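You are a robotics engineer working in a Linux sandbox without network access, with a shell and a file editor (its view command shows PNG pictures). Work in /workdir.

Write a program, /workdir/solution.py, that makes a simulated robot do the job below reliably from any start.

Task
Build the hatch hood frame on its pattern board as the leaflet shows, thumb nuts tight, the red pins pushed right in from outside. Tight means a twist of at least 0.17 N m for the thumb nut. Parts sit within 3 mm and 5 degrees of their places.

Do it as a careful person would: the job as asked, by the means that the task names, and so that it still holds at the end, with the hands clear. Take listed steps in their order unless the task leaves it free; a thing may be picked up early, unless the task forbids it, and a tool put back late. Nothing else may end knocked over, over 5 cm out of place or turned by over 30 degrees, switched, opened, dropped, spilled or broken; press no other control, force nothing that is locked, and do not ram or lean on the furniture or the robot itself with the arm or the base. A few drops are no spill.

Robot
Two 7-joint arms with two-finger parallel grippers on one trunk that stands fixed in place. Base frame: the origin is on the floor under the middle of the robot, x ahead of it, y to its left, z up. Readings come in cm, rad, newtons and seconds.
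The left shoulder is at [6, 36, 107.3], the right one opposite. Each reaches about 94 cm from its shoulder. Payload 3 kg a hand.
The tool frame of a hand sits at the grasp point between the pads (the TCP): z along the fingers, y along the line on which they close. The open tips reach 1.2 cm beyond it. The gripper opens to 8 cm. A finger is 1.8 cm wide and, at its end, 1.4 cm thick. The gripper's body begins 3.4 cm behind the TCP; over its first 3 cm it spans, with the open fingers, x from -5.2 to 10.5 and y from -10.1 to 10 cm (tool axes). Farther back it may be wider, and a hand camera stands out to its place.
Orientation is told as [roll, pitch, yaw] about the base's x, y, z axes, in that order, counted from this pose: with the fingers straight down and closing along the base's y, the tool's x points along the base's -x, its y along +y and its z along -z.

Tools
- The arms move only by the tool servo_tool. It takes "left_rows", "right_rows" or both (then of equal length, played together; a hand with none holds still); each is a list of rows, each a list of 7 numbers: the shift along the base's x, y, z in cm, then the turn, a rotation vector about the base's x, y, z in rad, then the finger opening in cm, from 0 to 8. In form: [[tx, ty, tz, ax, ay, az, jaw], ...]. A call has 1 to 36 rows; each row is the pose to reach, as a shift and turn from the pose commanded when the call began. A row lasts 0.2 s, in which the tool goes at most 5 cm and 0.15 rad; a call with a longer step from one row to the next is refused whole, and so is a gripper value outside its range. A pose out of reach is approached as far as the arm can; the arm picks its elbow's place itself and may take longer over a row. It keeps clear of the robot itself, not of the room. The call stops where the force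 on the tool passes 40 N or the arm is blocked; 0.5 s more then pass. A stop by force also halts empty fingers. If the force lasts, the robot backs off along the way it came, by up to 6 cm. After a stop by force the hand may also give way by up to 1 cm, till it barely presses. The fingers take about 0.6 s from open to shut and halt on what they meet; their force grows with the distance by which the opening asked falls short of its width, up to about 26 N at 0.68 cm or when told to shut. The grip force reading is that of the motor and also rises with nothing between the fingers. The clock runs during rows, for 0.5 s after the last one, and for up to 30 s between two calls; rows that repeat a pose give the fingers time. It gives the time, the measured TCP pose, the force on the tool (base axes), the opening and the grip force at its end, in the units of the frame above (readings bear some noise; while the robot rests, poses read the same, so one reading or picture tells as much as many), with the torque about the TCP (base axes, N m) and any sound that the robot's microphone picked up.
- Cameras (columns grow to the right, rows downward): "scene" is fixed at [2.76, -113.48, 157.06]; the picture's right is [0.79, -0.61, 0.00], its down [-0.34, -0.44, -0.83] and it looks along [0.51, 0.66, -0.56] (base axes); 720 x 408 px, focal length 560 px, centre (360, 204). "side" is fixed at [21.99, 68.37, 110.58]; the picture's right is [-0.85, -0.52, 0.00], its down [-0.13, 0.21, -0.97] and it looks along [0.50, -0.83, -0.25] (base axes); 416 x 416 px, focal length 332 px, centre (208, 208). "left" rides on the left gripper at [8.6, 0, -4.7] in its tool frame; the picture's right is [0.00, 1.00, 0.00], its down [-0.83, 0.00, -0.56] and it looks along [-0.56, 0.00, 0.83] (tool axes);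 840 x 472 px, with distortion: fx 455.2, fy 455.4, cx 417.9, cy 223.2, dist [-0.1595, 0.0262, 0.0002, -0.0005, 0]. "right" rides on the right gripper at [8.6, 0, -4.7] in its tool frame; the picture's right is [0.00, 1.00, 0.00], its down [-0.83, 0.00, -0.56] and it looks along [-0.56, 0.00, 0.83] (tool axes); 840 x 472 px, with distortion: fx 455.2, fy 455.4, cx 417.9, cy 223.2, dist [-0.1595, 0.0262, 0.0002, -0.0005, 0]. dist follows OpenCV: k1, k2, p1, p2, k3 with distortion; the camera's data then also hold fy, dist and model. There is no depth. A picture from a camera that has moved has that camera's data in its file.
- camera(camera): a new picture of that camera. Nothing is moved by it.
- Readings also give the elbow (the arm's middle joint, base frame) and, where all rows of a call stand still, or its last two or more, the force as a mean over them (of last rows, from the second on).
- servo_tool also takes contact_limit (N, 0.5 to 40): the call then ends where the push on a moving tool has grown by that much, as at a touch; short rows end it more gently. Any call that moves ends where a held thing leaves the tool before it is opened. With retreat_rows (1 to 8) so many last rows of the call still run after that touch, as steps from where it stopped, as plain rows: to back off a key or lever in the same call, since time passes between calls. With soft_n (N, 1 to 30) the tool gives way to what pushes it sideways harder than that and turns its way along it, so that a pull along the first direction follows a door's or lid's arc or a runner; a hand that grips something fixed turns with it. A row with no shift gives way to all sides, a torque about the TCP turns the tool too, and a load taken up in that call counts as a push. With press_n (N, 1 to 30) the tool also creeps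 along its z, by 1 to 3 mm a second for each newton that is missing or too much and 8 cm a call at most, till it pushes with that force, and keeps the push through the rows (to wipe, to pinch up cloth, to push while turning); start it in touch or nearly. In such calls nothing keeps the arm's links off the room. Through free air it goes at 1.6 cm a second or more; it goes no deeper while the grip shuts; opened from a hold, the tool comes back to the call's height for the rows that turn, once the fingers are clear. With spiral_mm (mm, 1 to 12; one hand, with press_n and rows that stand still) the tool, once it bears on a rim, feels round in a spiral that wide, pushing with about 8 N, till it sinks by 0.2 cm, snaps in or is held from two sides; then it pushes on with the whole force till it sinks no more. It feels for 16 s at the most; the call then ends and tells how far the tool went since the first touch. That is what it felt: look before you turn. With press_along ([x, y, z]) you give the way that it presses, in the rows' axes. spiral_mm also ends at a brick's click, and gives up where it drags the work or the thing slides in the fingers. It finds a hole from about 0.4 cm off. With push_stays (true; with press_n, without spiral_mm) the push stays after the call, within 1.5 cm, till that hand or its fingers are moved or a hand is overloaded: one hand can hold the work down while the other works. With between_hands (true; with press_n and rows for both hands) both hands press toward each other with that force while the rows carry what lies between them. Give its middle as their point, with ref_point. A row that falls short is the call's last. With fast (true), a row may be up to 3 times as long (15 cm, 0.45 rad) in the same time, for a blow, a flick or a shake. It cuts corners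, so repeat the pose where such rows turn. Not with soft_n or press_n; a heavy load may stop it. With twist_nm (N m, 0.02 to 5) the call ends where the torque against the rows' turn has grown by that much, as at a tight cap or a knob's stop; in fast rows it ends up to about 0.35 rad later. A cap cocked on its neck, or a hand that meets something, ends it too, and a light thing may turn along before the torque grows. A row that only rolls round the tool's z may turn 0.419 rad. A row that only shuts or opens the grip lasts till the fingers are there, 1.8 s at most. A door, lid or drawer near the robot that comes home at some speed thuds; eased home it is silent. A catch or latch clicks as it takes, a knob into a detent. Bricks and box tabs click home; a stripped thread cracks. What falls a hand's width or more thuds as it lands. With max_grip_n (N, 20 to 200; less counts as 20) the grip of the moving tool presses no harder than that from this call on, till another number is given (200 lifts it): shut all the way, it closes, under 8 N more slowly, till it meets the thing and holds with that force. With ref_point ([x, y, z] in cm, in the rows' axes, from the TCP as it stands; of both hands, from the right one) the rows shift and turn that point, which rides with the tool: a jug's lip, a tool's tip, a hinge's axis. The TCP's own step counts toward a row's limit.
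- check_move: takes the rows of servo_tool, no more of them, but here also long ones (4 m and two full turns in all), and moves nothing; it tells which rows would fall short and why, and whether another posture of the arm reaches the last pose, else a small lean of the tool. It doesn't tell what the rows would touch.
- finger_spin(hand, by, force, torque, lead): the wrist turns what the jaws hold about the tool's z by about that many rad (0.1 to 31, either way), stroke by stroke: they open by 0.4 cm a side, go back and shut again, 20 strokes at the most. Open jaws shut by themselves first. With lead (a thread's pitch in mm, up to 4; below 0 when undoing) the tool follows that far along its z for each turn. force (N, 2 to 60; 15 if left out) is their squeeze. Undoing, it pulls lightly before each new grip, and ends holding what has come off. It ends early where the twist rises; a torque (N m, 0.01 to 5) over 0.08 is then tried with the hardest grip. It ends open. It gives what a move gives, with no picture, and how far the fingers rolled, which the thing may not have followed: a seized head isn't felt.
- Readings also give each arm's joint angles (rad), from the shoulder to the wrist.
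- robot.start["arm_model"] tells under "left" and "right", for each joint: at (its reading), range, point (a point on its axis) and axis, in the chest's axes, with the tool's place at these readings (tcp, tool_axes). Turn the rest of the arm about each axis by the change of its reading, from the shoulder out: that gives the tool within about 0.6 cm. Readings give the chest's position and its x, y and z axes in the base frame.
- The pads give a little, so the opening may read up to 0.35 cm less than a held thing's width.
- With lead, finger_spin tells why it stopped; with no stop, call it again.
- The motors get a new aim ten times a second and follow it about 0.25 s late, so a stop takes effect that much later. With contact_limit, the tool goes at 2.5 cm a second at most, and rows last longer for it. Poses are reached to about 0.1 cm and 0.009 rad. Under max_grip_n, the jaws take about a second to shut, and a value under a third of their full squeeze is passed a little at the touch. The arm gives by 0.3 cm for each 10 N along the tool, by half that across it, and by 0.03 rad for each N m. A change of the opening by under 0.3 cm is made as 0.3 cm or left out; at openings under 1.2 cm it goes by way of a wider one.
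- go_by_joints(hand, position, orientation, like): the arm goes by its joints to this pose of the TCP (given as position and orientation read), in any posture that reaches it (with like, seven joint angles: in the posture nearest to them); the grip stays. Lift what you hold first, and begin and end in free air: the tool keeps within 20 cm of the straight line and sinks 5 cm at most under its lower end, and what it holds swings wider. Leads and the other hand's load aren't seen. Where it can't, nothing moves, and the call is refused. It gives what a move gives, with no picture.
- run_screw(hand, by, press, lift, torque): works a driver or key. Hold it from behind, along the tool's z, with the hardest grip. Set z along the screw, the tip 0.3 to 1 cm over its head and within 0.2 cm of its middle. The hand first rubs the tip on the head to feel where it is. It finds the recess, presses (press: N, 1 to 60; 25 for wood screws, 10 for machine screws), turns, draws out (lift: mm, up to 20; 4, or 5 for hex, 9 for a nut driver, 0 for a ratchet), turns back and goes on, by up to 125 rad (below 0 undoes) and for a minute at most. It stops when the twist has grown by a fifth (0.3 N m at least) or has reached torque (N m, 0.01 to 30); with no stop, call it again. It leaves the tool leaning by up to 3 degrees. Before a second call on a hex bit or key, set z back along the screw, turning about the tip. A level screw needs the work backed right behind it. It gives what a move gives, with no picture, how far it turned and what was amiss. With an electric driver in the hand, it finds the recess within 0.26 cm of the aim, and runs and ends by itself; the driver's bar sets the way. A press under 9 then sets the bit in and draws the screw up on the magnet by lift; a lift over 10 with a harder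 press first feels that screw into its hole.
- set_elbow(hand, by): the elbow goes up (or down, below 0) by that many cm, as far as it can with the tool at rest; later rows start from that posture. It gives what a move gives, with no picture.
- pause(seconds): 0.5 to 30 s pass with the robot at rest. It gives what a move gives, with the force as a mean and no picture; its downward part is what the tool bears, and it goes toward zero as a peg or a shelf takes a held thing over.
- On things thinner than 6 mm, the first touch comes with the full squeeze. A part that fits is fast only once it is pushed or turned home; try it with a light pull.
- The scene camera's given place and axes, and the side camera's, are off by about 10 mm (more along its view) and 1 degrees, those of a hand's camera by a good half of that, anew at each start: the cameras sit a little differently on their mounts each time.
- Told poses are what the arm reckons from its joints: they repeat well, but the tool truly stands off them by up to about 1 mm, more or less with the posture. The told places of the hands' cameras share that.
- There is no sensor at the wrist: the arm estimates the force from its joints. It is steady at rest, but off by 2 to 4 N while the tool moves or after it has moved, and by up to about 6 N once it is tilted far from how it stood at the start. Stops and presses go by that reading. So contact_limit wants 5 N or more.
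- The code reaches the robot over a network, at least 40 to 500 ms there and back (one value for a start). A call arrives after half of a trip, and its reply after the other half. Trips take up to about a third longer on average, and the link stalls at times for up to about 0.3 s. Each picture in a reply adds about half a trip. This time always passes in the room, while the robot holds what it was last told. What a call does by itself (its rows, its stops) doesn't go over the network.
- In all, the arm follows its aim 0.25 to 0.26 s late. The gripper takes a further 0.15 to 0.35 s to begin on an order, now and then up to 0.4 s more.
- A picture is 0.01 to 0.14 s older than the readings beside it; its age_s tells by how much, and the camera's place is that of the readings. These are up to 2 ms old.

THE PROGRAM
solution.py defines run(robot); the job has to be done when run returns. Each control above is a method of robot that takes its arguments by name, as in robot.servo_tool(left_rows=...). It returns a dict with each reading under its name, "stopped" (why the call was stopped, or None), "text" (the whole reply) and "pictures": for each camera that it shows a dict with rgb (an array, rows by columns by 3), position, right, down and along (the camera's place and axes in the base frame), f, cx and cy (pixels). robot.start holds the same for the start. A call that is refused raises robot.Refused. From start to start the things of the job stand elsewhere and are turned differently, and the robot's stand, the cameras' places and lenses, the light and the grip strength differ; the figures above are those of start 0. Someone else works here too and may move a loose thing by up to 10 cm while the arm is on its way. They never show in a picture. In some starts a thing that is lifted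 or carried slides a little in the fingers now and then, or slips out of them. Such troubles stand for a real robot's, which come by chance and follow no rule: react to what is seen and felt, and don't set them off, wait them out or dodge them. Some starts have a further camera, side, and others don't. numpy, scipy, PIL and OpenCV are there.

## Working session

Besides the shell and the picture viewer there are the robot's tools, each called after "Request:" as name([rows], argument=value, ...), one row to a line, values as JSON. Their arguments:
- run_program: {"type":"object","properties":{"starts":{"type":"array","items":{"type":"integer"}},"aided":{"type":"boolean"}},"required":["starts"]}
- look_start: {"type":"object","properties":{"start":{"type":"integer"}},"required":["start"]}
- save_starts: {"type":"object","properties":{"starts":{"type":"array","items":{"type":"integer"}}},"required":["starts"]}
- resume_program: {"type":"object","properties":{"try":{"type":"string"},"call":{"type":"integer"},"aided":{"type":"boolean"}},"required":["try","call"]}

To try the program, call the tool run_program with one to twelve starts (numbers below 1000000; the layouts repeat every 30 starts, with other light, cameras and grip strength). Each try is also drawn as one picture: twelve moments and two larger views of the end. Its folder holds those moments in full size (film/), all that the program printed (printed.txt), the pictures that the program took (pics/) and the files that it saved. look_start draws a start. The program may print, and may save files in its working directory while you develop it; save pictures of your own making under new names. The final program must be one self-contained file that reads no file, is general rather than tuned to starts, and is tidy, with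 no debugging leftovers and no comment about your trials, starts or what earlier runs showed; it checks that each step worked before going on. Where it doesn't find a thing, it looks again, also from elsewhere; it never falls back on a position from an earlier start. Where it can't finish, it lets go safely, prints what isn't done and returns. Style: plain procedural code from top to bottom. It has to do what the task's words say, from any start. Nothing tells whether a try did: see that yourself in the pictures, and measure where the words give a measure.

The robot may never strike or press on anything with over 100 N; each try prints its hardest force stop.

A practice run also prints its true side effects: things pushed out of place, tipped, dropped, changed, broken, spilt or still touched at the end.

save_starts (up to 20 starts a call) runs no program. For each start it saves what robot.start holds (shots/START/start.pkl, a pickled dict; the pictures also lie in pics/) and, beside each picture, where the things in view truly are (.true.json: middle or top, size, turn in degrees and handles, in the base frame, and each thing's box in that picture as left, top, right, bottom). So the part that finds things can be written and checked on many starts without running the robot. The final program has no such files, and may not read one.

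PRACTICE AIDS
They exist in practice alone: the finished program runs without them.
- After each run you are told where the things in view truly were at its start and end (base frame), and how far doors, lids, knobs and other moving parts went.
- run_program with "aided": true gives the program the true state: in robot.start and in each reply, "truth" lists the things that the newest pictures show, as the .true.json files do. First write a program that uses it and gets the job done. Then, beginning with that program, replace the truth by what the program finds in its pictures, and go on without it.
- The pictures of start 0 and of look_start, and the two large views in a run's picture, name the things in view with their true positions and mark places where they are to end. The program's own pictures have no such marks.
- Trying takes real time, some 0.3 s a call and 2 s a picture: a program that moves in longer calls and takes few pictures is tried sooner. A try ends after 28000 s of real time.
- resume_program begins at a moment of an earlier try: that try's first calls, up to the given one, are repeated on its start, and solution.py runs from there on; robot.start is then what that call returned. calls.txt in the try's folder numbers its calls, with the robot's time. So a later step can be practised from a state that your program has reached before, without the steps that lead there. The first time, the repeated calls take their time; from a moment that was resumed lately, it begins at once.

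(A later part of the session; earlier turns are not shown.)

```bash
cd /workdir && cat src/3_arms.py src/4_moves.py
```

```text
# ---------------------------------------------------------------- the arms

MIRRORED = {"right": 1, "left": -1}
SHOULDERS = {"right": np.array([6.0, -36.0, 107.3]), "left": np.array([6.0, 36.0, 107.3])}
UPPER_ARM, FOREARM, FOREARM_KINK, WRIST_BACK, WRIST_OFFSET = 32.66, 39.28, 0.212, 20.7, 8.8
LONGEST_SPAN = 71.4
ROLL_MIDDLE, ROLL_RANGE = {"right": 0.785, "left": -0.785}, 2.86
FINGERS_DOWN = rigid(turn=pi * Y)
CAMERA = frame((8.6, 0, -4.75), (-0.5624, 0, 0.8269)) @ flat(0, 0, 0, pi / 2)
CAMERA_SOLIDS = [rod_solid((2.8, 0, -9.3), (8.6, 0, -6.9), 0.7), (CAMERA @ rigid(-1.05 * Z), np.array([1.5, 1.45, 1.15]), False)]
HAND_SOLIDS = {hand: [box_solid((-2.2, 2.2), (-10.1, 10.1), (-6.5, -3.4)), box_solid((-3.2, 3.2), (-10.2, 10.2), (-10.8, -6.5)),
                      box_solid((-5.2, -2.2), (-1.7, 1.7), (-8.1, -4.5)), box_solid((-1, 1), (0, 13 * side), (-11.3, -9.5)),
                      box_solid((-2.5, 2.5), (0, -8.8 * side), (-15.5, -10.8)), rod_solid((0, 0, -10.8), (0, 0, -16), 4.5)]
               for hand, side in MIRRORED.items()}


def hand_pose(position, yaw=0.0, lean=(0, 0, 0)):
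    """A hand that points down with this yaw, and is then leaned by a turn about a level axis."""
    return rigid(position, lean) @ flat(0, 0, 0, yaw) @ FINGERS_DOWN


def posture(hand, pose):
    """How the arm stands with its forearm untwisted: elbow, wrist frame, span of the arm, roll of the hand, bend of the wrist."""
    shoulder, fingers = SHOULDERS[hand], pose[:3, 2]
    to_flange = pose[:3, 3] - WRIST_BACK * fingers - shoulder
    out = unit(to_flange - fingers * (to_flange @ fingers))
    wrist = shoulder + to_flange - WRIST_OFFSET * out
    span, line = norm(wrist - shoulder), unit(wrist - shoulder)
    along = max(-UPPER_ARM, min((span ** 2 + UPPER_ARM ** 2 - FOREARM ** 2) / (2 * span), UPPER_ARM))
    elbow = shoulder + along * line - np.sqrt(UPPER_ARM ** 2 - along ** 2) * unit(fingers - line * (fingers @ line))
    roll = ROLL_MIDDLE[hand] + wrap(np.arctan2(-out @ pose[:3, 1], -out @ pose[:3, 0]) - ROLL_MIDDLE[hand])
    bend = np.arctan2((wrist - elbow) @ out, (wrist - elbow) @ fingers) - FOREARM_KINK
    return elbow, frame(wrist, fingers, cross(out, fingers)), span, roll, bend


def reachable(hand, pose, spare=0.0):
    _, wrist, span, roll, bend = posture(hand, pose)
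    return (26 < span < LONGEST_SPAN - spare and abs(roll - ROLL_MIDDLE[hand]) < ROLL_RANGE - 0.2 - 0.2 * spare
            and bend > -0.3 and abs(wrist[2, 1]) < 0.88 - 0.1 * spare and wrist[2, 0] > -0.9 and pose[2, 2] < -0.35)


def crampedness(hand, pose):
    """Grows to 1 as the upper arm comes upright, where its joints are apt to spin."""
    return np.clip((15 - norm((posture(hand, pose)[0] - SHOULDERS[hand])[:2])) / 6, 0, 1)


def grown(solids, by):
    return [(at, half + by, is_round) for at, half, is_round in solids]


def finger_solids(opening):
    return [box_solid((-width, width), (s * opening / 2, s * (opening / 2 + thickness)), zs) for s in SIGNS
            for width, thickness, zs in ((0.9, 1.4, (-0.5, 1.2)), (1.0, 2.0, (-1.8, -0.5)), (1.05, 2.6, (-3.4, -1.8)))]


def arm_solids(hand, pose):
    """The solids from the gripper's body up to the elbow."""
    elbow, wrist, *_ = posture(hand, pose)
    centre, side, back = wrist[:3, 3], MIRRORED[hand] * wrist[:3, 1], unit(elbow - wrist[:3, 3])
    housing = box_solid((-13.2, 0), (-4.6, 4.6), (-8.2, 5.1))
    return [(pose @ at, half, is_round) for at, half, is_round in HAND_SOLIDS[hand] + CAMERA_SOLIDS] + [
        (wrist @ housing[0], *housing[1:]), rod_solid(centre - 5.6 * side, centre + 12.5 * side, 5.4),
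        rod_solid(centre + 8.5 * side, centre + 5 * side + 20 * back, 4.2), rod_solid(centre + 14 * back, elbow, 6.5)]


def gap(solids, points, limit=3.0):
    """The least distance from the points to the solids, if under the limit; below zero for a point inside."""
    centres = np.array([at[:3, 3] for at, _, _ in solids])
    radii = np.array([norm(half) for _, half, _ in solids]) + limit
    if len(points):
        points = points[cv2.inRange(points[None], (centres - radii[:, None]).min(0), (centres + radii[:, None]).max(0))[0] > 0]
    near = (points ** 2).sum(1) - 2 * centres @ points.T < (radii ** 2 - (centres ** 2).sum(1))[:, None]
    for (at, half, is_round), mask in zip(solids, near):
        if mask.any():
            local = np.abs((points[mask] - at[:3, 3]) @ at[:3, :3])
            if is_round:
                local[:, 0], local[:, 1] = np.hypot(local[:, 0], local[:, 1]), -9
            beyond = local - half
            limit = min(limit, (norm(np.maximum(beyond, 0), axis=1) + np.minimum(beyond.max(1), 0)).min())
    return limit


def lowest(solids):
    return min(at[2, 3] - (np.hypot(*at[2, :2]) * half[0] + abs(at[2, 2]) * half[2] if is_round else np.abs(at[2, :3]) @ half)
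               for at, half, is_round in solids)


def yaw_and_lean(hand, pose):
    """The arguments of hand_pose for this pose, with the yaw counted within the range of the wrist."""
    axis = cross(-Z, pose[:3, 2])
    lean = unit(axis) * np.arctan2(norm(axis), -pose[2, 2])
    yaw = yaw_of(rigid(turn=-lean) @ pose @ FINGERS_DOWN)
    x, y, _ = pose[:3, 3] - SHOULDERS[hand]
    expected = np.arctan2(y, x) + posture(hand, pose)[3]
    return expected + wrap(yaw - expected), lean


def between(hand, start, end, step, turn):
    """Poses from start, which is left out, to end, at most step and turn apart."""
    (yaw0, lean0), (yaw1, lean1) = yaw_and_lean(hand, start), yaw_and_lean(hand, end)
    count = int(max(distance(start, end) / step, (abs(yaw1 - yaw0) + norm(lean1 - lean0)) / turn)) + 1
    return [hand_pose(start[:3, 3] + t * (end[:3, 3] - start[:3, 3]), yaw0 + t * (yaw1 - yaw0), lean0 + t * (lean1 - lean0))
            for t in np.arange(1, count + 1) / count]


# ---------------------------------------------------------------- moving

rig = {}  # the robot, its latest readings, and for each hand its pose, its opening, its load and its camera's true place


class Trouble(Exception):
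    """A step did not work."""


def reading(hand, name):
    return np.array(rig["readings"][f"{hand}_{name}"], float)


def read_pose(hand):
    turn = Rotation.from_euler("xyz", reading(hand, "orientation")).as_rotvec()
    return rigid(reading(hand, "position"), turn) @ FINGERS_DOWN


def tool(hand):
    return rig["pose"][hand]


def command(name, **arguments):
    try:
        reply = getattr(rig["robot"], name)(**arguments)
    except rig["robot"].Refused as refusal:
        raise Trouble(f"the robot refused a move ({refusal})") from refusal
    rig["readings"].update(reply)
    return reply


def catch_up(hand):
    """Takes the measured pose for the commanded one if they have drifted apart, as they do when the hand gives way at a stop."""
    if distance(read_pose(hand), tool(hand)) > 0.25:
        rig["pose"][hand] = read_pose(hand)


def play(hand, poses, **options):
    """Runs the hand through the poses, a row for each. Returns whether it was stopped.

    Rows count from the pose last commanded, which is the measured one only after a stop.
    """
    for k in range(0, len(poses), 36):
        start, batch = tool(hand), poses[k:k + 36]
        rows = [[*(pose[:3, 3] - start[:3, 3]), *turn_between(start, pose), rig["opening"][hand]] for pose in batch]
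        reply = command("servo_tool", **{f"{hand}_rows": np.round(rows, 4).tolist()}, **options)
        if reply["stopped"] or "out of reach" in reply["text"]:
            rig["pose"][hand] = read_pose(hand)
            return True
        rig["pose"][hand] = batch[-1]
    return False


def move(hand, *targets, step=3.0, turn=0.12, **options):
    """Straight moves from target to target."""
    poses = [tool(hand)]
    for target in targets:
        if not np.allclose(poses[-1], target):
            poses += between(hand, poses[-1], target, step, turn)
    return play(hand, poses[1:] + poses[-1:], **options)


def set_fingers(hand, opening, **options):
    rig["opening"][hand] = opening
    play(hand, [tool(hand)] * 3, **options)
    return float(reading(hand, "finger_gap"))


# ---------------------------------------------------------------- keeping clear

things = []  # what stands on the bench: kind, pose, and whether it has been built in
bench = {}  # the height of the top, and the board


def robot_solids(hand, pose, opening):
    return [(pose @ at, half, is_round) for at, half, is_round in finger_solids(opening)] + arm_solids(hand, pose)


def clouds(left_out=None):
    """Points on all things but one."""
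    return np.vstack([transform(thing["pose"], CLOUDS[thing["kind"]]) for thing in things if thing is not left_out])


def obstacles(hand, left_out=None):
    """Points on the things, and well round the other arm, also where that will lower what it holds."""
    other = OTHER[hand]
    poses = [tool(other)] + [shifted(tool(other), -4 * Z)] * bool(rig["held"][other])
    arms = [surface_points(shape(solids=grown(robot_solids(other, pose, rig["opening"][other]), 4.0)), 2.5) for pose in poses]
    return np.vstack([clouds(left_out), *arms])


def room(hand, pose, opening, points, load=()):
    """The room that is left round the arm, beyond a margin that grows from the fingers to the elbow."""
    solids = robot_solids(hand, pose, opening)
    groups = [(solids[:6], 0.05), (solids[6:-4], 0.35), (solids[-4:], 1.3)]
    if load:
        groups.append(([(pose @ at, half, is_round) for at, half, is_round in load], 0.0))
    return min(min(gap(group, points), lowest(group) - bench["top"]) - margin for group, margin in groups)


def within_reach(hand, pose):
    """The pose, drawn toward the shoulder as far as the arm needs."""
    inward = unit((SHOULDERS[hand] - pose[:3, 3]) * (1, 1, 0))
    return shifted(pose, inward * 1.2 * max(0.0, posture(hand, pose)[2] - LONGEST_SPAN + 0.5))


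def route(hand, start, goal, opening, points, load=(), fussy=True, low=False):
    """The corners of a free way from start to goal, or None.

    If fussy, it is the best one for length and room. If low, it keeps near the bench, so that a dropped load won't roll far.
    """
    ends = [(pose, room(hand, pose, opening, points, load)) for pose in (start, goal)]
    known = {}

    def tightness(pose):
        key = pose.round(3).tobytes()
        if key not in known:
            left = room(hand, pose, opening, points, load) if reachable(hand, pose, -0.6) else -np.inf
            needed = min(0.3, *(min(there, 0.2) - 0.2 + 0.03 * distance(pose, end) for end, there in ends))
            height, safe_height = pose[2, 3] - bench["top"], min(8.0, *(0.5 * distance(pose, end) for end, _ in ends))
            cost = max(0.0, 1.2 - left) ** 2 + 0.02 * (2 * height if low else max(0.0, safe_height - height))
            known[key] = np.inf if left < needed else cost + 0.05 * crampedness(hand, pose)
        return known[key]

    def cost_of(way, limit):
        cost = 0.04 * sum(map(distance, way, way[1:]))
        for a, b in zip(way, way[1:]):
            for pose in between(hand, a, b, 1.5, 0.12) if cost < limit and not np.allclose(a, b) else ():
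                cost += tightness(pose) if cost < limit else 0
        return cost

    def at_height(pose, height):
        return within_reach(hand, shifted(pose, (height - pose[2, 3]) * Z))

    def exits(pose):
        sideways = [shifted(pose, 7 * side) for side in (-X, X, -Y, Y)]
        return [pose, *sorted(sideways, key=lambda out: cost_of([pose, out, at_height(out, out[2, 3] + 12)], np.inf))[:2]]

    ways, (bottom, top) = [[start, goal]], sorted((start[2, 3], goal[2, 3]))
    for first, last, lift in itertools.product(exits(start), exits(goal), (0, 1.5, 3, 5, 7.5, 11, 15, 19, 24)):
        if top + lift < bench["top"] + 42:
            ways.append([start, first, at_height(first, top + lift), at_height(last, top + lift), last, goal])
    line = between(hand, start, goal, 1.5, 0.12)
    for share, lift in itertools.product((0.2, 0.35, 0.5, 0.65, 0.8), (0, 1.3, 2.5) if low else ()):
        foot = at_height(line[int(share * len(line))], bottom + lift)
        ways += [[start, at_height(start, bottom + lift), foot, *steep, goal] for steep in ([], [at_height(foot, top)])]
    least, best = np.inf, None
    for way in sorted(ways, key=lambda way: sum(map(distance, way, way[1:]))):
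        cost = cost_of(way, least)
        if cost < least:
            least, best = cost - 0.2 if fussy else 0, way[1:]
    return best


def follow_route(hand, goal):
    catch_up(hand)
    held = rig["held"][hand]
    load = solids_of(held["kind"], held["in_hand"]) if held else ()
    opening = float(reading(hand, "finger_gap")) if held else rig["opening"][hand]
    corners = route(hand, tool(hand), goal, opening, obstacles(hand, held), load, low=bool(held) and held["kind"] == "nut")
    if corners is None:
        raise Trouble(f"there is no free way for the {hand} hand")
    if move(hand, *corners, step=2.0 if held else 3.5) or distance(read_pose(hand), goal) > 1:
        raise Trouble(f"the {hand} hand was stopped on its way")


def travel(hand, goal):
    """Takes the hand, with what it holds, to the goal by a free way.

    The clearances are reckoned with the elbow up and the upper arm not spun round, so both are put right if they have drifted.
    """
    follow_route(hand, goal)
    if abs(reading(hand, "joint angles")[0]) > 1.7:
        follow_route(hand, hand_pose((48, 1.4 * SHOULDERS[hand][1], bench["top"] + 38)))
        command("go_by_joints", hand=hand, like=[0, 0, 0, 2, 0, 1.1, 0],
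                **{name: reading(hand, name).tolist() for name in ("position", "orientation")})
        rig["pose"][hand] = read_pose(hand)
        follow_route(hand, goal)
    if norm(reading(hand, "elbow") - posture(hand, goal)[0]) > 7:
        command("set_elbow", hand=hand, by=30)


def parking_pose(hand):
    return hand_pose((60, 1.6 * SHOULDERS[hand][1], bench["top"] + 25))


def park(hand):
    if distance(tool(hand), parking_pose(hand)) > 1:
        travel(hand, parking_pose(hand))
```

```bash
cd /workdir && cat src/5_looking.py
```

```text
# ---------------------------------------------------------------- looking

def view_from(hand, picture):
    view = make_view(picture)
    view["hand"], view["eye"] = hand, view["told"] @ rig["camera_error"][hand]
    own, other = (robot_solids(h, tool(h), float(reading(h, "finger_gap"))) for h in (hand, OTHER[hand]))
    view["arms"] = own[:7] + other
    rig["view"][hand] = view
    return view


def look(hand):
    """A new view. The camera's told place is finer than the pose readings, so it also gives the hand's pose."""
    view = view_from(hand, command("camera", camera=hand)["pictures"][hand])
    offsets = rig["camera_offsets"][hand]
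    offset = inv(read_pose(hand) @ CAMERA) @ view["told"]
    offsets.append(np.r_[offset[:3, 3], turn_between(np.eye(4), offset)])
    mean = np.mean(offsets[:12], axis=0)
    view["tool"] = view["told"] @ inv(CAMERA @ rigid(mean[:3], mean[3:]))
    rig["pose"][hand] = between_poses(tool(hand), view["tool"], 0.5)
    return view


def viewpoint(target, reach, yaw=0.0, lean=(0, 0, 0)):
    """The pose in which a hand's camera has the target in the middle of its picture, from that far."""
    pose = hand_pose((0, 0, 0), yaw, lean)
    return shifted(pose, np.asarray(target) - transform(pose @ CAMERA, reach * Z))


def calibrate(views, guess):
    """Finds the board, and how each hand's camera truly sits, from views of the board."""
    for spread in ([0.8, 0.8, 0.8, 0.025], [0.3, 0.3, 0.3, 0.01], [0.1, 0.1, 0.1, 0.004]):
        def split(x):
            errors = {hand: rig["camera_error"][hand] @ rigid(x[4 + 6 * k:7 + 6 * k], x[7 + 6 * k:10 + 6 * k])
                      for k, hand in enumerate(HANDS)}
            return guess @ flat(*x[:4]), errors

        def place(x):
            pose, errors = split(x)
            return [view["eye"] @ inv(view["told"] @ errors[view["hand"]]) @ pose for view in views]

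        camera_spread = 2 * ([spread[0]] * 3 + [spread[3] / 2] * 3)
        values, quality, _ = fit(SHAPES["board"], views, place, spread + camera_spread)
        guess, rig["camera_error"] = split(values)
        for view in views:
            view["eye"] = view["told"] @ rig["camera_error"][view["hand"]]
    return guess, quality


PAINTED = {"pad": [(x, y, 0.8) for x in (-11, -3, 0, 3, 11) for y in (-1, 1)],
           "batten": [(x, y, 0.8) for x in (-9, -5, 0, 5, 9) for y in (-0.4, 0.4)],
           "nut": [(0.6 * sx, 0.6 * sy, 1.5) for sx, sy in CORNERS],
           "pin": [(x, y, 0) for x in (-2.0, -1.5) for y in (-0.3, 0.3)],
           "mount": [(x, y, PLATE_THICKNESS) for x in (-0.8, 1.2) for y in (-0.8, 0.8)],
           "weight": [(1.9 * sx, 1.9 * sy, 1.4) for sx, sy in CORNERS]}
HOLES = {"pad": [(s * STUD_X, 0, PAD_THICKNESS) for s in SIGNS], "batten": [(s * 11, 0, 1.05) for s in SIGNS],
         "mount": [(x, 0, PLATE_THICKNESS) for x in (0, 2.5)]}
COLOURS = {"pad": lambda r, g, b: (r > 1.25 * g) & (r < 2.3 * g) & (g > b),
           "batten": lambda r, g, b: (g > 140) & (b > 0.7 * r),
           "nut": lambda r, g, b: (g < 95) & (r < 1.4 * g),
           "pin": lambda r, g, b: (r > 1.8 * g) & (b > 0.75 * g),
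           "weight": lambda r, g, b: (r > 1.8 * g) & (b > 0.75 * g),
           "mount": lambda r, g, b: (r < 1.5 * g) & (g < 1.3 * r) & (r < 1.7 * b)}


def solids_near(pose, *left_out):
    """The solids of the things that may hide something at this pose."""
    return [solid for thing in things
            if thing["kind"] not in ("board", "leaflet", "unseen") and not any(thing is one for one in left_out)
            and distance(thing["pose"], pose) < (40 if thing["kind"] == "bow" else 20)
            for solid in solids_of(thing["kind"], thing["pose"])]


def colour_share(kind, views, pose, blockers):
    """The share of a few spots on a part that have its colour, times the share of its empty holes that look dark."""
    def colours(view, spots, cover=()):
        spots = transform(pose, spots)
        seen = transform(inv(view["eye"]), spots)
        free = in_picture(view, seen) & ~hidden(spots, view["eye"][:3, 3], [*view["arms"], *blockers, *cover], 0.05)
        return sample(smoothed(view), project(view, seen)[None])[0][free]

    if kind not in PAINTED:
        return 1.0
    pegs = [(at, half, is_round) for at, half, is_round in solids_besides(None) if is_round and half[0] < 0.29]
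    painted, dark, own = [], [], solids_of(kind, pose @ rigid(-0.1 * Z)) + grown(pegs, 0.15)
    for view in views:
        painted += list(COLOURS[kind](*colours(view, PAINTED[kind]).T))
        for centre in HOLES.get(kind, ()) if pose[2, 2] > 0.9 else ():
            spots = colours(view, np.add(centre, [(0, 0, 0), (0, 0.7, 0), (0, -0.7, 0)]), own).mean(1)
            dark += [spots[0] < 0.8 * spots[1:].min()] if len(spots) == 3 else []
    return np.mean(painted or 0) * np.mean(dark + [True])


def nearest_views(views, pose, count):
    """The views that show a place best."""
    def rank(view):
        seen = transform(inv(view["eye"]), pose[:3, 3])
        covered = hidden(pose[None, :3, 3], view["eye"][:3, 3], view["arms"], 0.5)[0]
        return norm(seen) * (1 if in_picture(view, seen, 25) and not covered else 3)
    return sorted(views, key=rank)[:count]


def resting_spread(kind):
    """How well the pose of a part that lies flat is known before it is measured."""
    return np.array([0.2, 0.2, 0.05, 0, 0, {"nut": 0, "pin": 0.06, "mount": 0.05}.get(kind, 0.015)])


def floor_under(point):
    """The height of the board, the rack or else the bench under a point."""
    for thing in things:
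        at, half, _ = solids_of(thing["kind"], thing["pose"])[0]
        if thing["kind"] in ("board", "rack") and (np.abs(transform(inv(at), point)) < half)[:2].all():
            return at[2, 3] + half[2]
    return bench["top"]


def rested(kind, pose):
    """The pose, set exactly on the floor under it if it is nearly there."""
    bottom = min(transform(pose, CLOUDS[kind]), key=lambda point: point[2])
    drop = floor_under(bottom) - bottom[2] + 0.02 * (kind == "pin")
    return shifted(pose, drop * Z) if abs(drop) < 0.35 else pose


def candidates(kind, views, count):
    """Places where a thing of this kind may stand on the bench, each with its quality, the best first."""
    yaws = {"nut": [0.0], "weight": [0.0], "pad": np.arange(-pi / 2, pi / 2, 0.02), "batten": np.arange(-pi / 2, pi / 2, 0.02),
            "rack": np.arange(-0.5, 0.5, 0.02)}.get(kind, np.arange(-pi, pi, 0.1))
    found = []
    for pose, _ in search(SHAPES[kind], views, bench_area(), bench["top"] + PIN_RADIUS * (kind == "pin"), yaws, count):
        blockers, best = solids_near(pose), nearest_views(views, pose, 4)
        if colour_share(kind, best, pose, blockers) > 0.1:
            pose, quality, seen = fit_pose(SHAPES[kind], best, pose, resting_spread(kind), blockers)
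            found.append((quality * colour_share(kind, best, pose, blockers) * min(1, seen / 60), rested(kind, pose)))
    return sorted(found, key=lambda entry: -entry[0])


def tilts(rolls, pitches):
    return [rigid(turn=pitch * Y) @ rigid(turn=roll * X) for roll in rolls for pitch in pitches]


# How a part that has fallen may lie: its tilts, and the yaws that are tried with each.
TUMBLES = {"pad": (tilts((0, 0.3, -0.3, pi / 2, 2.95), np.arange(-6, 7) * 0.045), np.arange(0, 2 * pi, 0.04)),
           "batten": (tilts((0, 0.4, -0.4, pi / 2), np.arange(0, 1.1, 0.04)), np.arange(0, 2 * pi, 0.04)),
           "mount": (tilts((0, 0.35, -0.35, 1.4, -1.4, 1.75, -1.75, pi), np.arange(-5, 6) * 0.12) + tilts([0], [1.65]), np.arange(0, 2 * pi, 0.12)),
           "nut": (tilts([0], (0, 0.3, 1.07, 1.3, 1.57, 2.85, pi)), np.arange(0, 2 * pi, 0.25)),
           "pin": (tilts([0], np.arange(-7, 8) * 0.2), np.arange(0, 2 * pi, 0.15)),
           "bow": (tilts(np.arange(-2, 3) * 0.08, (0, 0.1, 0.2, *np.arange(0.3, 1.9, 0.1))), np.arange(0, 2 * pi, 0.06))}


def is_loose(thing):
    return thing["kind"] in TUMBLES and not thing["built"]


def solids_besides(part):
    return [solid for thing in things if thing is not part for solid in solids_of(thing["kind"], thing["pose"])]


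def without_known(view, part):
    """The view with the edges of all other things blanked, and with those things hiding what is behind them."""
    mask = np.ones(view["image"].shape[:2], np.float32)
    for thing in (thing for thing in things if thing is not part):
        to_camera = inv(view["eye"]) @ thing["pose"]
        points, tangents = outline(SHAPES[thing["kind"]], inv(to_camera)[:3, 3])
        ends = np.stack([transform(to_camera, points + s * 0.2 * tangents) for s in SIGNS], 1)
        cv2.polylines(mask, np.rint(project(view, ends[in_picture(view, ends, -20).all(1)])).astype(np.int32), False, 0, 6)
    return {**view, "open": mask, "arms": view["arms"] + grown(solids_besides(part), -0.35)}


def in_colour_of(kind, view):
    """The view blurred wherever it is far from the colour of a part whose colour is telling."""
    if kind not in ("nut", "pin", "batten"):
        return view
    image = smoothed(view)
    near = cv2.dilate(cv2.erode(np.float32(COLOURS[kind](*cv2.split(image))), np.ones((5, 5))), np.ones((21, 21)))
    near = cv2.blur(near, (9, 9))[..., None]
    return {**view, "image": near * image + (1 - near) * cv2.blur(image, (31, 31))}


def can_rest(part, pose):
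    """Whether a part at this pose would touch something, and be inside nothing that it could not have pushed aside."""
    points = transform(pose, CLOUDS[part["kind"]])
    height = points[:, 2].min() - bench["top"]
    fixed = [solid for thing in things if not is_loose(thing) for solid in solids_of(thing["kind"], thing["pose"])]
    return min(gap(fixed, points), height) > -0.45 and min(gap(solids_besides(part), points), height) < 0.5


def tidied(kind, pose):
    """The pose with a round part's y axis level, and without a tilt that is too slight to be real."""
    if kind == "pin" and abs(pose[2, 0]) < 0.95:
        level = unit(cross(Z, pose[:3, 0]))
        pose = frame(pose[:3, 3], cross(pose[:3, 0], level), level)
    if tilt_of(pose) < 0.3 / RADII[kind]:
        pose = flat(*middle_of(kind, pose), yaw_of(pose)) @ rigid(-MIDDLES[kind])
    elif kind == "nut" and tilt_of(pose) < 2.8:
        pose = frame(pose[:3, 3], pose[:3, 2], cross(Z, pose[:3, 2]))
    return rested(kind, pose)


def level_axes(pose, about):
    """Axes that lie along those of the base at this point, in the frame of the pose."""
    return inv(pose) @ rigid(about)


def refined(part, views, pose):
    """Fits a fallen part from a rough pose. Returns a rank, the quality and the pose."""
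    kind, middle = part["kind"], middle_of(part["kind"], pose)
    spread, blockers = np.repeat([1, 1 / RADII[kind]], 3), solids_near(pose, part)
    for size in (0.25, 0.08):
        pose, quality, seen = fit_pose(SHAPES[kind], views, pose, size * spread, blockers, level_axes(pose, middle))
    usual = 1 + len(views) * len(outline(SHAPES[kind], np.array([9, 9, 30]))[0])
    quality *= colour_share(kind, views, pose, []) * min(1, seen / (0.35 * usual)) * can_rest(part, pose)
    note("  cand", quality, seen, usual, colour_share(kind, views, pose, []), can_rest(part, pose), p6(pose))
    return (quality - 0.6 * LEAST_QUALITY[kind]) * np.sqrt(seen), quality, pose


def fallen_candidates(part, views, area, lies, count):
    """Poses in which a part may have come to rest: where it was thought to be, or in the area with one of these tilts."""
    kind, top, surface = part["kind"], bench["top"], KDTree(CLOUDS[part["kind"]])
    tinted, scale, peaks = [in_colour_of(kind, view) for view in views], 4.5 if kind == "bow" else 7, []
    for levels in [(top, top + 4.2)] + [(top + 18, top + 21)] * (kind == "batten"):
        peaks += search_tilted(SHAPES[kind], tinted, area, levels, lies, TUMBLES[kind][1], scale)
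    tried, found = [], []
    for pose in [part["pose"], *part["hints"]] + [pose for _, pose in sorted(peaks, key=lambda peak: -peak[0])[:250]]:
        if len(found) < count and all(surface.query(transform(inv(other) @ pose, CLOUDS[kind]))[0].max() > 0.5 for other in tried):
            tried.append(pose)
            best = nearest_views(views, rigid(middle_of(kind, pose)), 4)
            if colour_share(kind, best, pose, []) > 0.3:
                found.append(refined(part, best, pose))
    return found


def likeliest_pose(part, views, area, tilted=True):
    """How a part most likely lies in this area, and the quality of that. Tilts are tried unless it clearly lies flat."""
    views = [without_known(view, part) for view in views]
    found = fallen_candidates(part, views, area, [np.eye(4)], 7)
    if tilted and all(quality < 0.6 for _, quality, _ in found):
        found += fallen_candidates(part, views, area, TUMBLES[part["kind"]][0], 30)
    return max(found, key=lambda entry: entry[0], default=(0, 0, None))[1:]
```

```bash
cd /workdir && cat src/6_planning.py
```

```text
# ---------------------------------------------------------------- choosing grips
# A grip holds the hand's pose in the part's frame, the width between the fingers, a cost, and its
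# use: to "fit" the part under the hand's own camera, to fit it "watched" by the other hand's
# camera, only to "shift" it to a better place, only to "drag" it there, or to "right" it after a fall.

def grip(point, width, use, yaw, pitch, roll=0.0, cost=0.0, tips=True, play=1.2):
    """With tips, the point gives the height of the lower corner of the finger tips."""
    pose = flat(*point, yaw) @ rigid(turn=roll * X) @ rigid(turn=pitch * Y) @ FINGERS_DOWN
    if tips:
        pose = shifted(pose, (1.2 * np.cos(pitch) + 0.9 * abs(np.sin(pitch))) * Z - 0.6 * pose[:3, 2] * (1, 1, 0))
    cost += 2 * (pitch ** 2 + roll ** 2) + 1.5 * (use == "watched") + 1.5 * max(0.0, 1.2 - play)
    return {"pose": pose, "width": width, "opening": width + play, "use": use, "cost": cost}


def grips_for(kind):
    pitches, found = np.arange(-6, 7) / 10, []
    for yaw, toward_camera in ((0.0, -1), (pi, 1)):
        if kind == "pad":
            found += [grip((toward_camera * x, 0, 0.2), 3.6, "fit" if 0 <= x <= 2.5 and pitch > -0.45 else "shift", yaw, pitch, cost=0.2 * abs(x), play=play)
                      for x in (0, 2.5, -3, 5, -5) for pitch in pitches[::2] for play in (1.2, 0.6)]
            found += [grip((s * 8.3, 0, PAD_THICKNESS + 0.1), 0.5, "drag", yaw + askew, pitch, cost=1.0)
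                      for s in SIGNS for askew in np.arange(2, 9) * pi / 10 for pitch in (-0.55, -0.42, -0.3, 0, 0.3)]
        if kind == "batten":
            found += [grip((toward_camera * x, 0, 0.2), 2.0, "fit" if 4 <= x <= 6 and pitch > -0.35 else "shift", yaw, pitch, cost=0.2 * abs(x - 4.5), play=play)
                      for x in (4.5, 6, 0, -4.5, 9, -9) for pitch in pitches[::2] for play in (1.2, 0.6)]
            found += [grip((s * 11.8, 0, 0.2), 2.0 + 1.5 * abs(askew), "drag", yaw + askew, pitch, cost=1.0 + abs(askew))
                      for s in SIGNS for askew in (0, 0.4, -0.4) for pitch in (-0.5, 0, 0.4, 0.7)]
        if kind == "mount":
            found += [grip((FORK_OFFSET, 0, 0.9), 2 * FORK_HALF_WIDTH, "fit" if yaw == 0 and pitch > -0.45 else "watched", yaw, pitch)
                      for pitch in np.arange(-5, 10) / 10]
            found += [grip((FORK_OFFSET, 0, 1.3), 2.72, "shift", yaw + pi / 2, pitch, cost=0.5) for pitch in np.arange(-5, 10) / 10]
            found += [grip((x, 0, z), width, "drag", yaw + askew, pitch, cost=1.0 + abs(askew)) for pitch in (0.45, 0.6, 0.75, 0.9)
                      for x, z, width, askew in [(-0.3, 0.1, 2.8 + abs(a), a) for a in (0, 0.35, -0.35)] + [(FORK_OFFSET, 1.3, 3.1, a) for a in (0.4, 0.8, 1.2, -0.4, -0.8, -1.2)]]
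            found += [grip((FORK_OFFSET + s * 1.9, 0, 0.8), 2.72, "drag", yaw + pi / 2, pitch, cost=2.0, play=5.0) for s in SIGNS for pitch in (0.6, 0.7, 0.8)]
        if kind == "pin":
            found += [grip((-1.75, 0, 0.12 - PIN_RADIUS), 2 * PIN_RADIUS, "fit" if yaw and pitch > 0 else "shift", yaw, pitch)
                      for pitch in np.arange(-3, 8) / 10]
            found += [grip((-0.09, 0, 0.12 - PIN_RADIUS), 4.93, "shift", yaw + pi / 2, pitch, cost=1.5, play=0.8) for pitch in pitches[2::2]]
        if kind == "bow":
            found += [grip((0, y, BOW_HEIGHT), 2.18, "watched", yaw + pi / 2, pitch, roll, 0.2 * abs(y), tips=False)
                      for y in (0, 2.75, -2.75) for pitch in (0, 0.15, -0.15, 0.3) for roll in np.arange(-5, 6) / 10
                      if y or abs(roll) < 0.25]
    if kind == "nut":
        found = [grip((0, 0, 1.9), 2.35, "fit", yaw, pitch, cost=8 * abs(pitch), tips=False)
                 for yaw in np.arange(16) * pi / 8 for pitch in (0, 0.25, -0.25, 0.35, -0.35)]
    return found


# Where a part can be pinched from any side: the point, the line on which the fingers close, and the width.
PINCHES = {"pad": [((x, 0, 0.6), line, width) for x in (0, 4, -4, 10.5, -10.5) for line, width in ((Y, 3.6), (Z, PAD_THICKNESS))],
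           "batten": [((x, 0, 0.5), line, width) for x in (0, 4, -4, 8, -8) for line, width in ((Y, 2.0), (Z, 1.05))],
           "mount": [((FORK_OFFSET, 0, 2.2), X, 2.72), ((FORK_OFFSET, 0, 2.0), Y, 2 * FORK_HALF_WIDTH),
                     *[((x, 0, 0.25), Y, 2.8) for x in (-0.4, 2.5, FORK_OFFSET)]],
           "nut": [((0, 0, 1.4), line, 2.35) for line in (X, Y, X + Y, X - Y)],
           "pin": [((-1.75, 0, 0), Y, 2 * PIN_RADIUS)],
           "bow": [((0, y, BOW_HEIGHT), np.cos(a) * X + np.sin(a) * Z, 2.18) for y in (2.75, -2.75) for a in np.arange(0, pi, 0.15)]}


def righting_grips(kind):
    poses = [(frame(point, s * line) @ rigid(turn=pi / 2 * X) @ rigid(turn=angle * Y), width)
             for point, line, width in PINCHES[kind] for s in SIGNS for angle in np.arange(0, 2 * pi, 0.1)]
    return [{"pose": backed_off(pose, back), "width": width, "opening": width + 1.2, "use": "right",
             "cost": 2 * back + 0.1 * norm(pose[:3, 3] - MIDDLES[kind])}
            for pose, width in poses for back in (0, 0.5, 0.9) if kind != "bow" or abs(pose[1, 2]) < 0.4 and back < 0.9]


GRIPS = {kind: grips_for(kind) for kind in PINCHES}


def backed_off(pose, by=4.5):
    return pose @ rigid(-by * Z)


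def strain(hand, pose, opening, points, way):
    """What it costs to have the open hand at this pose and to shift it by way; infinite if that can't be done."""
    if not (reachable(hand, pose) and reachable(hand, shifted(pose, way)) and reachable(hand, backed_off(pose))):
        return np.inf
    least = np.inf
    for other in (pose, shifted(pose, way), backed_off(pose)):
        least = min(least, room(hand, other, opening, points))
        if least < 0:
            return np.inf
    _, wrist, span, _, bend = posture(hand, pose)
    return max(0.0, 0.8 - least) + 0.01 * span + 0.12 * max(0.0, span - 68) ** 2 + max(0.0, 0.3 - bend) + wrist[2, 1] ** 2 / 2 + 0.3 * crampedness(hand, pose)


def usable_grips(kind, place, pairs, surroundings):
    """The cost of each of these pairs of hand and grip number that is possible with the part at this place."""
    points = np.vstack([surroundings, transform(place["pose"], CLOUDS[kind])])
    grips = GRIPS[kind]
    costs = {(hand, k): grips[k]["cost"] / 2 + strain(hand, place["pose"] @ grips[k]["pose"], grips[k]["opening"], points, place["way"])
             for hand, k in pairs}
    return {pair: cost for pair, cost in costs.items() if cost < np.inf}


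def first_usable(kind, place, pairs, surroundings):
    """As usable_grips, but goes through the pairs only until some are possible."""
    for k in range(0, min(len(pairs), 60), 10):
        costs = usable_grips(kind, place, pairs[k:k + 10], surroundings)
        if costs:
            return costs
    return {}


def lies_free(kind, pose, points, margin):
    """Whether a part at this pose keeps the margin from all that stands higher than its bottom."""
    solids = solids_of(kind, pose)
    return gap(solids, points[points[:, 2] > lowest(solids) + 0.25]) > margin


def plan(part, goals, uses, stops=()):
    """The possible moves of a part: to one of the goals, or with stops to one from which a goal can be reached.

    A goal or stop holds a pose and the way from there to where the part is free. A move holds
    the cost, the part, the hand, the grip and the goal or stop. Uses tells which grips may fit the part.
    """
    kind, grips, points = part["kind"], GRIPS[part["kind"]], clouds(part)
    pairs = list(itertools.product(HANDS, range(len(grips))))
    fitting = [pair for pair in pairs if grips[pair[1]]["use"] in uses]
    if not stops:
        taking = usable_grips(kind, part, fitting, points)
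        return [(taking[hand, k] + cost, part, hand, grips[k], goal)
                for goal in goals for (hand, k), cost in usable_grips(kind, goal, taking, points).items()]
    ending, moves = {}, []
    for goal in goals:
        for pair, cost in usable_grips(kind, goal, fitting, points).items():
            ending[pair] = min(cost, ending.get(pair, np.inf))
    taking = usable_grips(kind, part, pairs, points) if ending else {}
    lifting = sorted((pair for pair in pairs if grips[pair[1]]["use"] != "drag"), key=lambda pair: grips[pair[1]]["cost"])
    for stop in stops if taking else ():
        if lies_free(kind, stop["pose"], points, 0.8):
            slides = (abs(stop["pose"][2, 3] - part["pose"][2, 3]) < 0.5 and norm(turn_between(part["pose"], stop["pose"])) < 0.5
                      and all(lies_free(kind, between_poses(part["pose"], stop["pose"], t), points, 0.3) for t in (0.3, 0.5, 0.7)))
            movers = [pair for pair in sorted(taking, key=taking.get) if slides or grips[pair[1]]["use"] != "drag"]
            arriving = first_usable(kind, stop, movers, points)
            leaving = first_usable(kind, stop, sorted(ending, key=ending.get) if arriving else [], points)
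            if arriving and not leaving and not any(pair in taking for pair in lifting):
                leaving = first_usable(kind, stop, lifting, points)
            onward = min([cost + ending.get(pair, 20) for pair, cost in leaving.items()], default=np.inf)
            moves += [(2 + taking[hand, k] + cost + onward, part, hand, grips[k], stop)
                      for (hand, k), cost in arriving.items() if leaving]
    return moves


def releases(part, grip):
    """Tilts that are nearer to upright than the part's, each with its cost and with how far the part falls when let go so."""
    kind, up, line = part["kind"], part["pose"][2, :3], grip["pose"][:3, 1]
    ups = [Z] + [transform(rigid(turn=angle * axis), up) for axis in (unit(cross(up, Z)), line, -line)
                 for angle in np.arange(0.6, 2.0, 0.1) if kind != "bow"]
    for new_up in ups:
        tilt = rigid(turn=unit(cross(new_up, Z)) * np.arccos(min(new_up[2], 1)))
        if tilt_of(tilt) < max(0.01, tilt_of(part["pose"]) - 0.6) and (tilt @ grip["pose"])[2, 2] < -0.35:
            solids = robot_solids("right", tilt @ grip["pose"], grip["opening"])
            fall = max(0.0, lowest(solids_of(kind, tilt)) - min(lowest(solids[:6]) - 0.1, lowest(solids[6:-4]) - 0.45))
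            if fall <= (0 if kind == "bow" else 2.5):
                yield 4 * tilt_of(tilt) + 2 * fall, tilt, fall


def pinches(part):
    """The ways to take hold of a fallen part: cost, hand and grip, the cheapest first."""
    points = np.vstack([clouds(part), transform(part["pose"], CLOUDS[part["kind"]])])
    found = [(grip["cost"] + strain(hand, part["pose"] @ grip["pose"], grip["opening"], points, part["way"]), hand, grip)
             for grip in righting_grips(part["kind"]) for hand in HANDS]
    return sorted((option for option in found if option[0] < np.inf), key=lambda option: option[0])


def plan_righting(part):
    """Moves that set a fallen part down upright, or as nearly so as the hand can."""
    kind, points, moves = part["kind"], clouds(part), []
    options = [(taking + cost, hand, grip, tilt, fall) for taking, hand, grip in pinches(part) for cost, tilt, fall in releases(part, grip)]
    places = [stop["pose"] for stop in resting_places(part) if lies_free(kind, stop["pose"], points, 1.2)]
    for cost, hand, grip, tilt, fall in sorted(options, key=lambda option: option[0])[:150]:
        for place in places if len(moves) < 60 else ():
            pose = place @ rigid(MIDDLES[kind]) @ tilt @ rigid(-MIDDLES[kind])
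            pose = shifted(pose, (lowest(solids_of(kind, place)) + fall - lowest(solids_of(kind, pose))) * Z)
            there = strain(hand, pose @ grip["pose"], grip["opening"], points, 2 * Z) + 0.02 * distance(pose, part["pose"])
            moves += [(cost + there, part, hand, grip, {"pose": pose, "way": 2 * Z})] * bool(there < np.inf)
    return moves


def props(bow):
    """Places where a bow can lean with its top on what is built, so that a finger gets under it."""
    points, side = clouds(bow), -np.sign(bow["pose"][2, 0])
    frame_points = np.vstack([transform(thing["pose"], CLOUDS[thing["kind"]]) for thing in things if thing["built"]])
    for x, y, yaw in itertools.product(np.arange(-22, 3, 3), np.arange(-31, 32, 3), np.arange(16) * pi / 8):
        standing = bench["board"] @ flat(x, y, -BOARD_THICKNESS, yaw)
        if stands_on_both_feet(standing) and gap([rod_solid(*transform(standing, [(side * 14, s * 4, 3.5) for s in SIGNS]), 1)], frame_points) < 0.1:
            leaning = [standing @ rigid(np.sin(tilt) * Z, side * tilt * Y) for tilt in np.arange(1.1, 1.45, 0.02)]
            free = list(itertools.takewhile(lambda pose: lies_free("bow", pose, points, 0.1), leaning))
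            bar = transform(inv(free[-1]), frame_points) - BOW_HEIGHT * Z if free else np.zeros((0, 3))
            bearing = bar[np.hypot(bar[:, 0], bar[:, 2]) < 1.55, 1]
            if len(bearing) and bearing.min() < 3 and bearing.max() > -3:
                yield {"pose": free[-1], "way": 3 * Z}


def plan_propping(part):
    """Moves that lean a bow that lies flat on what is built, from where it can be taken to stand upright."""
    points, takes, moves = clouds(part), pinches(part)[:30], []
    pairs = list(itertools.product(HANDS, range(len(GRIPS["bow"]))))
    for stop in props(part) if takes else ():
        arriving = [(cost + strain(hand, stop["pose"] @ grip["pose"], grip["opening"], points, stop["way"]), hand, grip) for cost, hand, grip in takes]
        onward = min(usable_grips("bow", stop, pairs, points).values(), default=10) if min(option[0] for option in arriving) < np.inf else 0
        moves += [(cost + onward, part, hand, grip, stop) for cost, hand, grip in arriving if cost < np.inf]
    return moves


def plan_clearing(part):
    """Moves that take a loose neighbour of a part well away from it. The nearest neighbour costs least."""
    points, moves = transform(part["pose"], CLOUDS[part["kind"]]), []
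    for other in things:
        kind, apart = other["kind"], gap(solids_of(other["kind"], other["pose"]), points, 5)
        if other is not part and is_loose(other) and apart < (5 if kind in ("mount", "bow") else 3):
            others = clouds(other)
            stops = [stop for stop in resting_places(other)
                     if lies_free(kind, stop["pose"], others, 1.5) and lies_free(kind, stop["pose"], points, 2.9)]
            moves += [(cost + 3 * apart, *rest) for cost, *rest in plan(other, stops, ["fit", "watched", "shift"])]
    return moves


def has_way(part, hand, grip, goal):
    """Whether the hand can get to the part, and on from there to the goal."""
    start, load = part["pose"] @ grip["pose"], solids_of(part["kind"], inv(grip["pose"]))
    if route(hand, parking_pose(hand), backed_off(start), grip["opening"], clouds(), fussy=False) is None:
        return False
    start, end = shifted(start, part["way"]), within_reach(hand, shifted(goal["pose"] @ grip["pose"], goal["way"] + 1.5 * Z))
    return grip["use"] == "drag" or route(hand, start, end, grip["width"], clouds(part), load, fussy=False) is not None


def resting_places(part):
    """Places where a part can be put down to be taken anew: near where it lies, on the board and beside it."""
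    kind, board = part["kind"], bench["board"]
    on_board, yaws = [(-2, y) for y in (0, 4)], np.arange(8) * pi / 4
    beside = [(-18.5, y) for y in (-18, -6, 4, 14, 23)] + [(-6, -26), (-14, -40)]
    if kind in ("pad", "batten"):
        beside, yaws = [(x, y) for x in (-4, 0, 4) for y in (22, -24, -30)], [0, pi]
    if kind == "bow":
        on_board, beside = [(0, 0)], beside + [(x, y) for x in (-8, -2) for y in (21, 25, 29, -21)]
    centred = rigid({"mount": -2.7 * X, "pin": PIN_RADIUS * Z}.get(kind, 0 * X))
    poses = [board @ flat(*spot, z, yaw) @ centred for spots, z in ((on_board, 0), (beside, -BOARD_THICKNESS))
             for spot in spots for yaw in yaws]
    if tilt_of(part["pose"]) < 0.01 and lowest(solids_of(kind, part["pose"])) < bench["top"] + 0.5:
        nearby = [shifted(part["pose"], (x, y, 0)) for x in (-9, -5, 0) for y in (-7.5, -5, -2.5, 0, 3, 6) if x or y]
        poses += [pose for pose in nearby if on_bench(transform(pose, CLOUDS[kind]))]
    if kind == "bow":
        poses = [pose for pose in poses if stands_on_both_feet(pose)]
    return [{"pose": pose, "way": 2 * Z} for pose in poses]


def stands_on_both_feet(bow):
    feet = transform(bow, [(1.5 * sx, sy * (STUD_Y + 1), 0) for sx, sy in CORNERS])
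    return on_bench(feet) and all(abs(floor_under(foot) - foot[2]) < 0.2 for foot in feet)


def on_bench(points):
    """Whether the points lie within the part of the bench's top that the kit has been seen to cover."""
    return (points[:, :2] > bench["covered"][0]).all() and (points[:, :2] < bench["covered"][1]).all()
```

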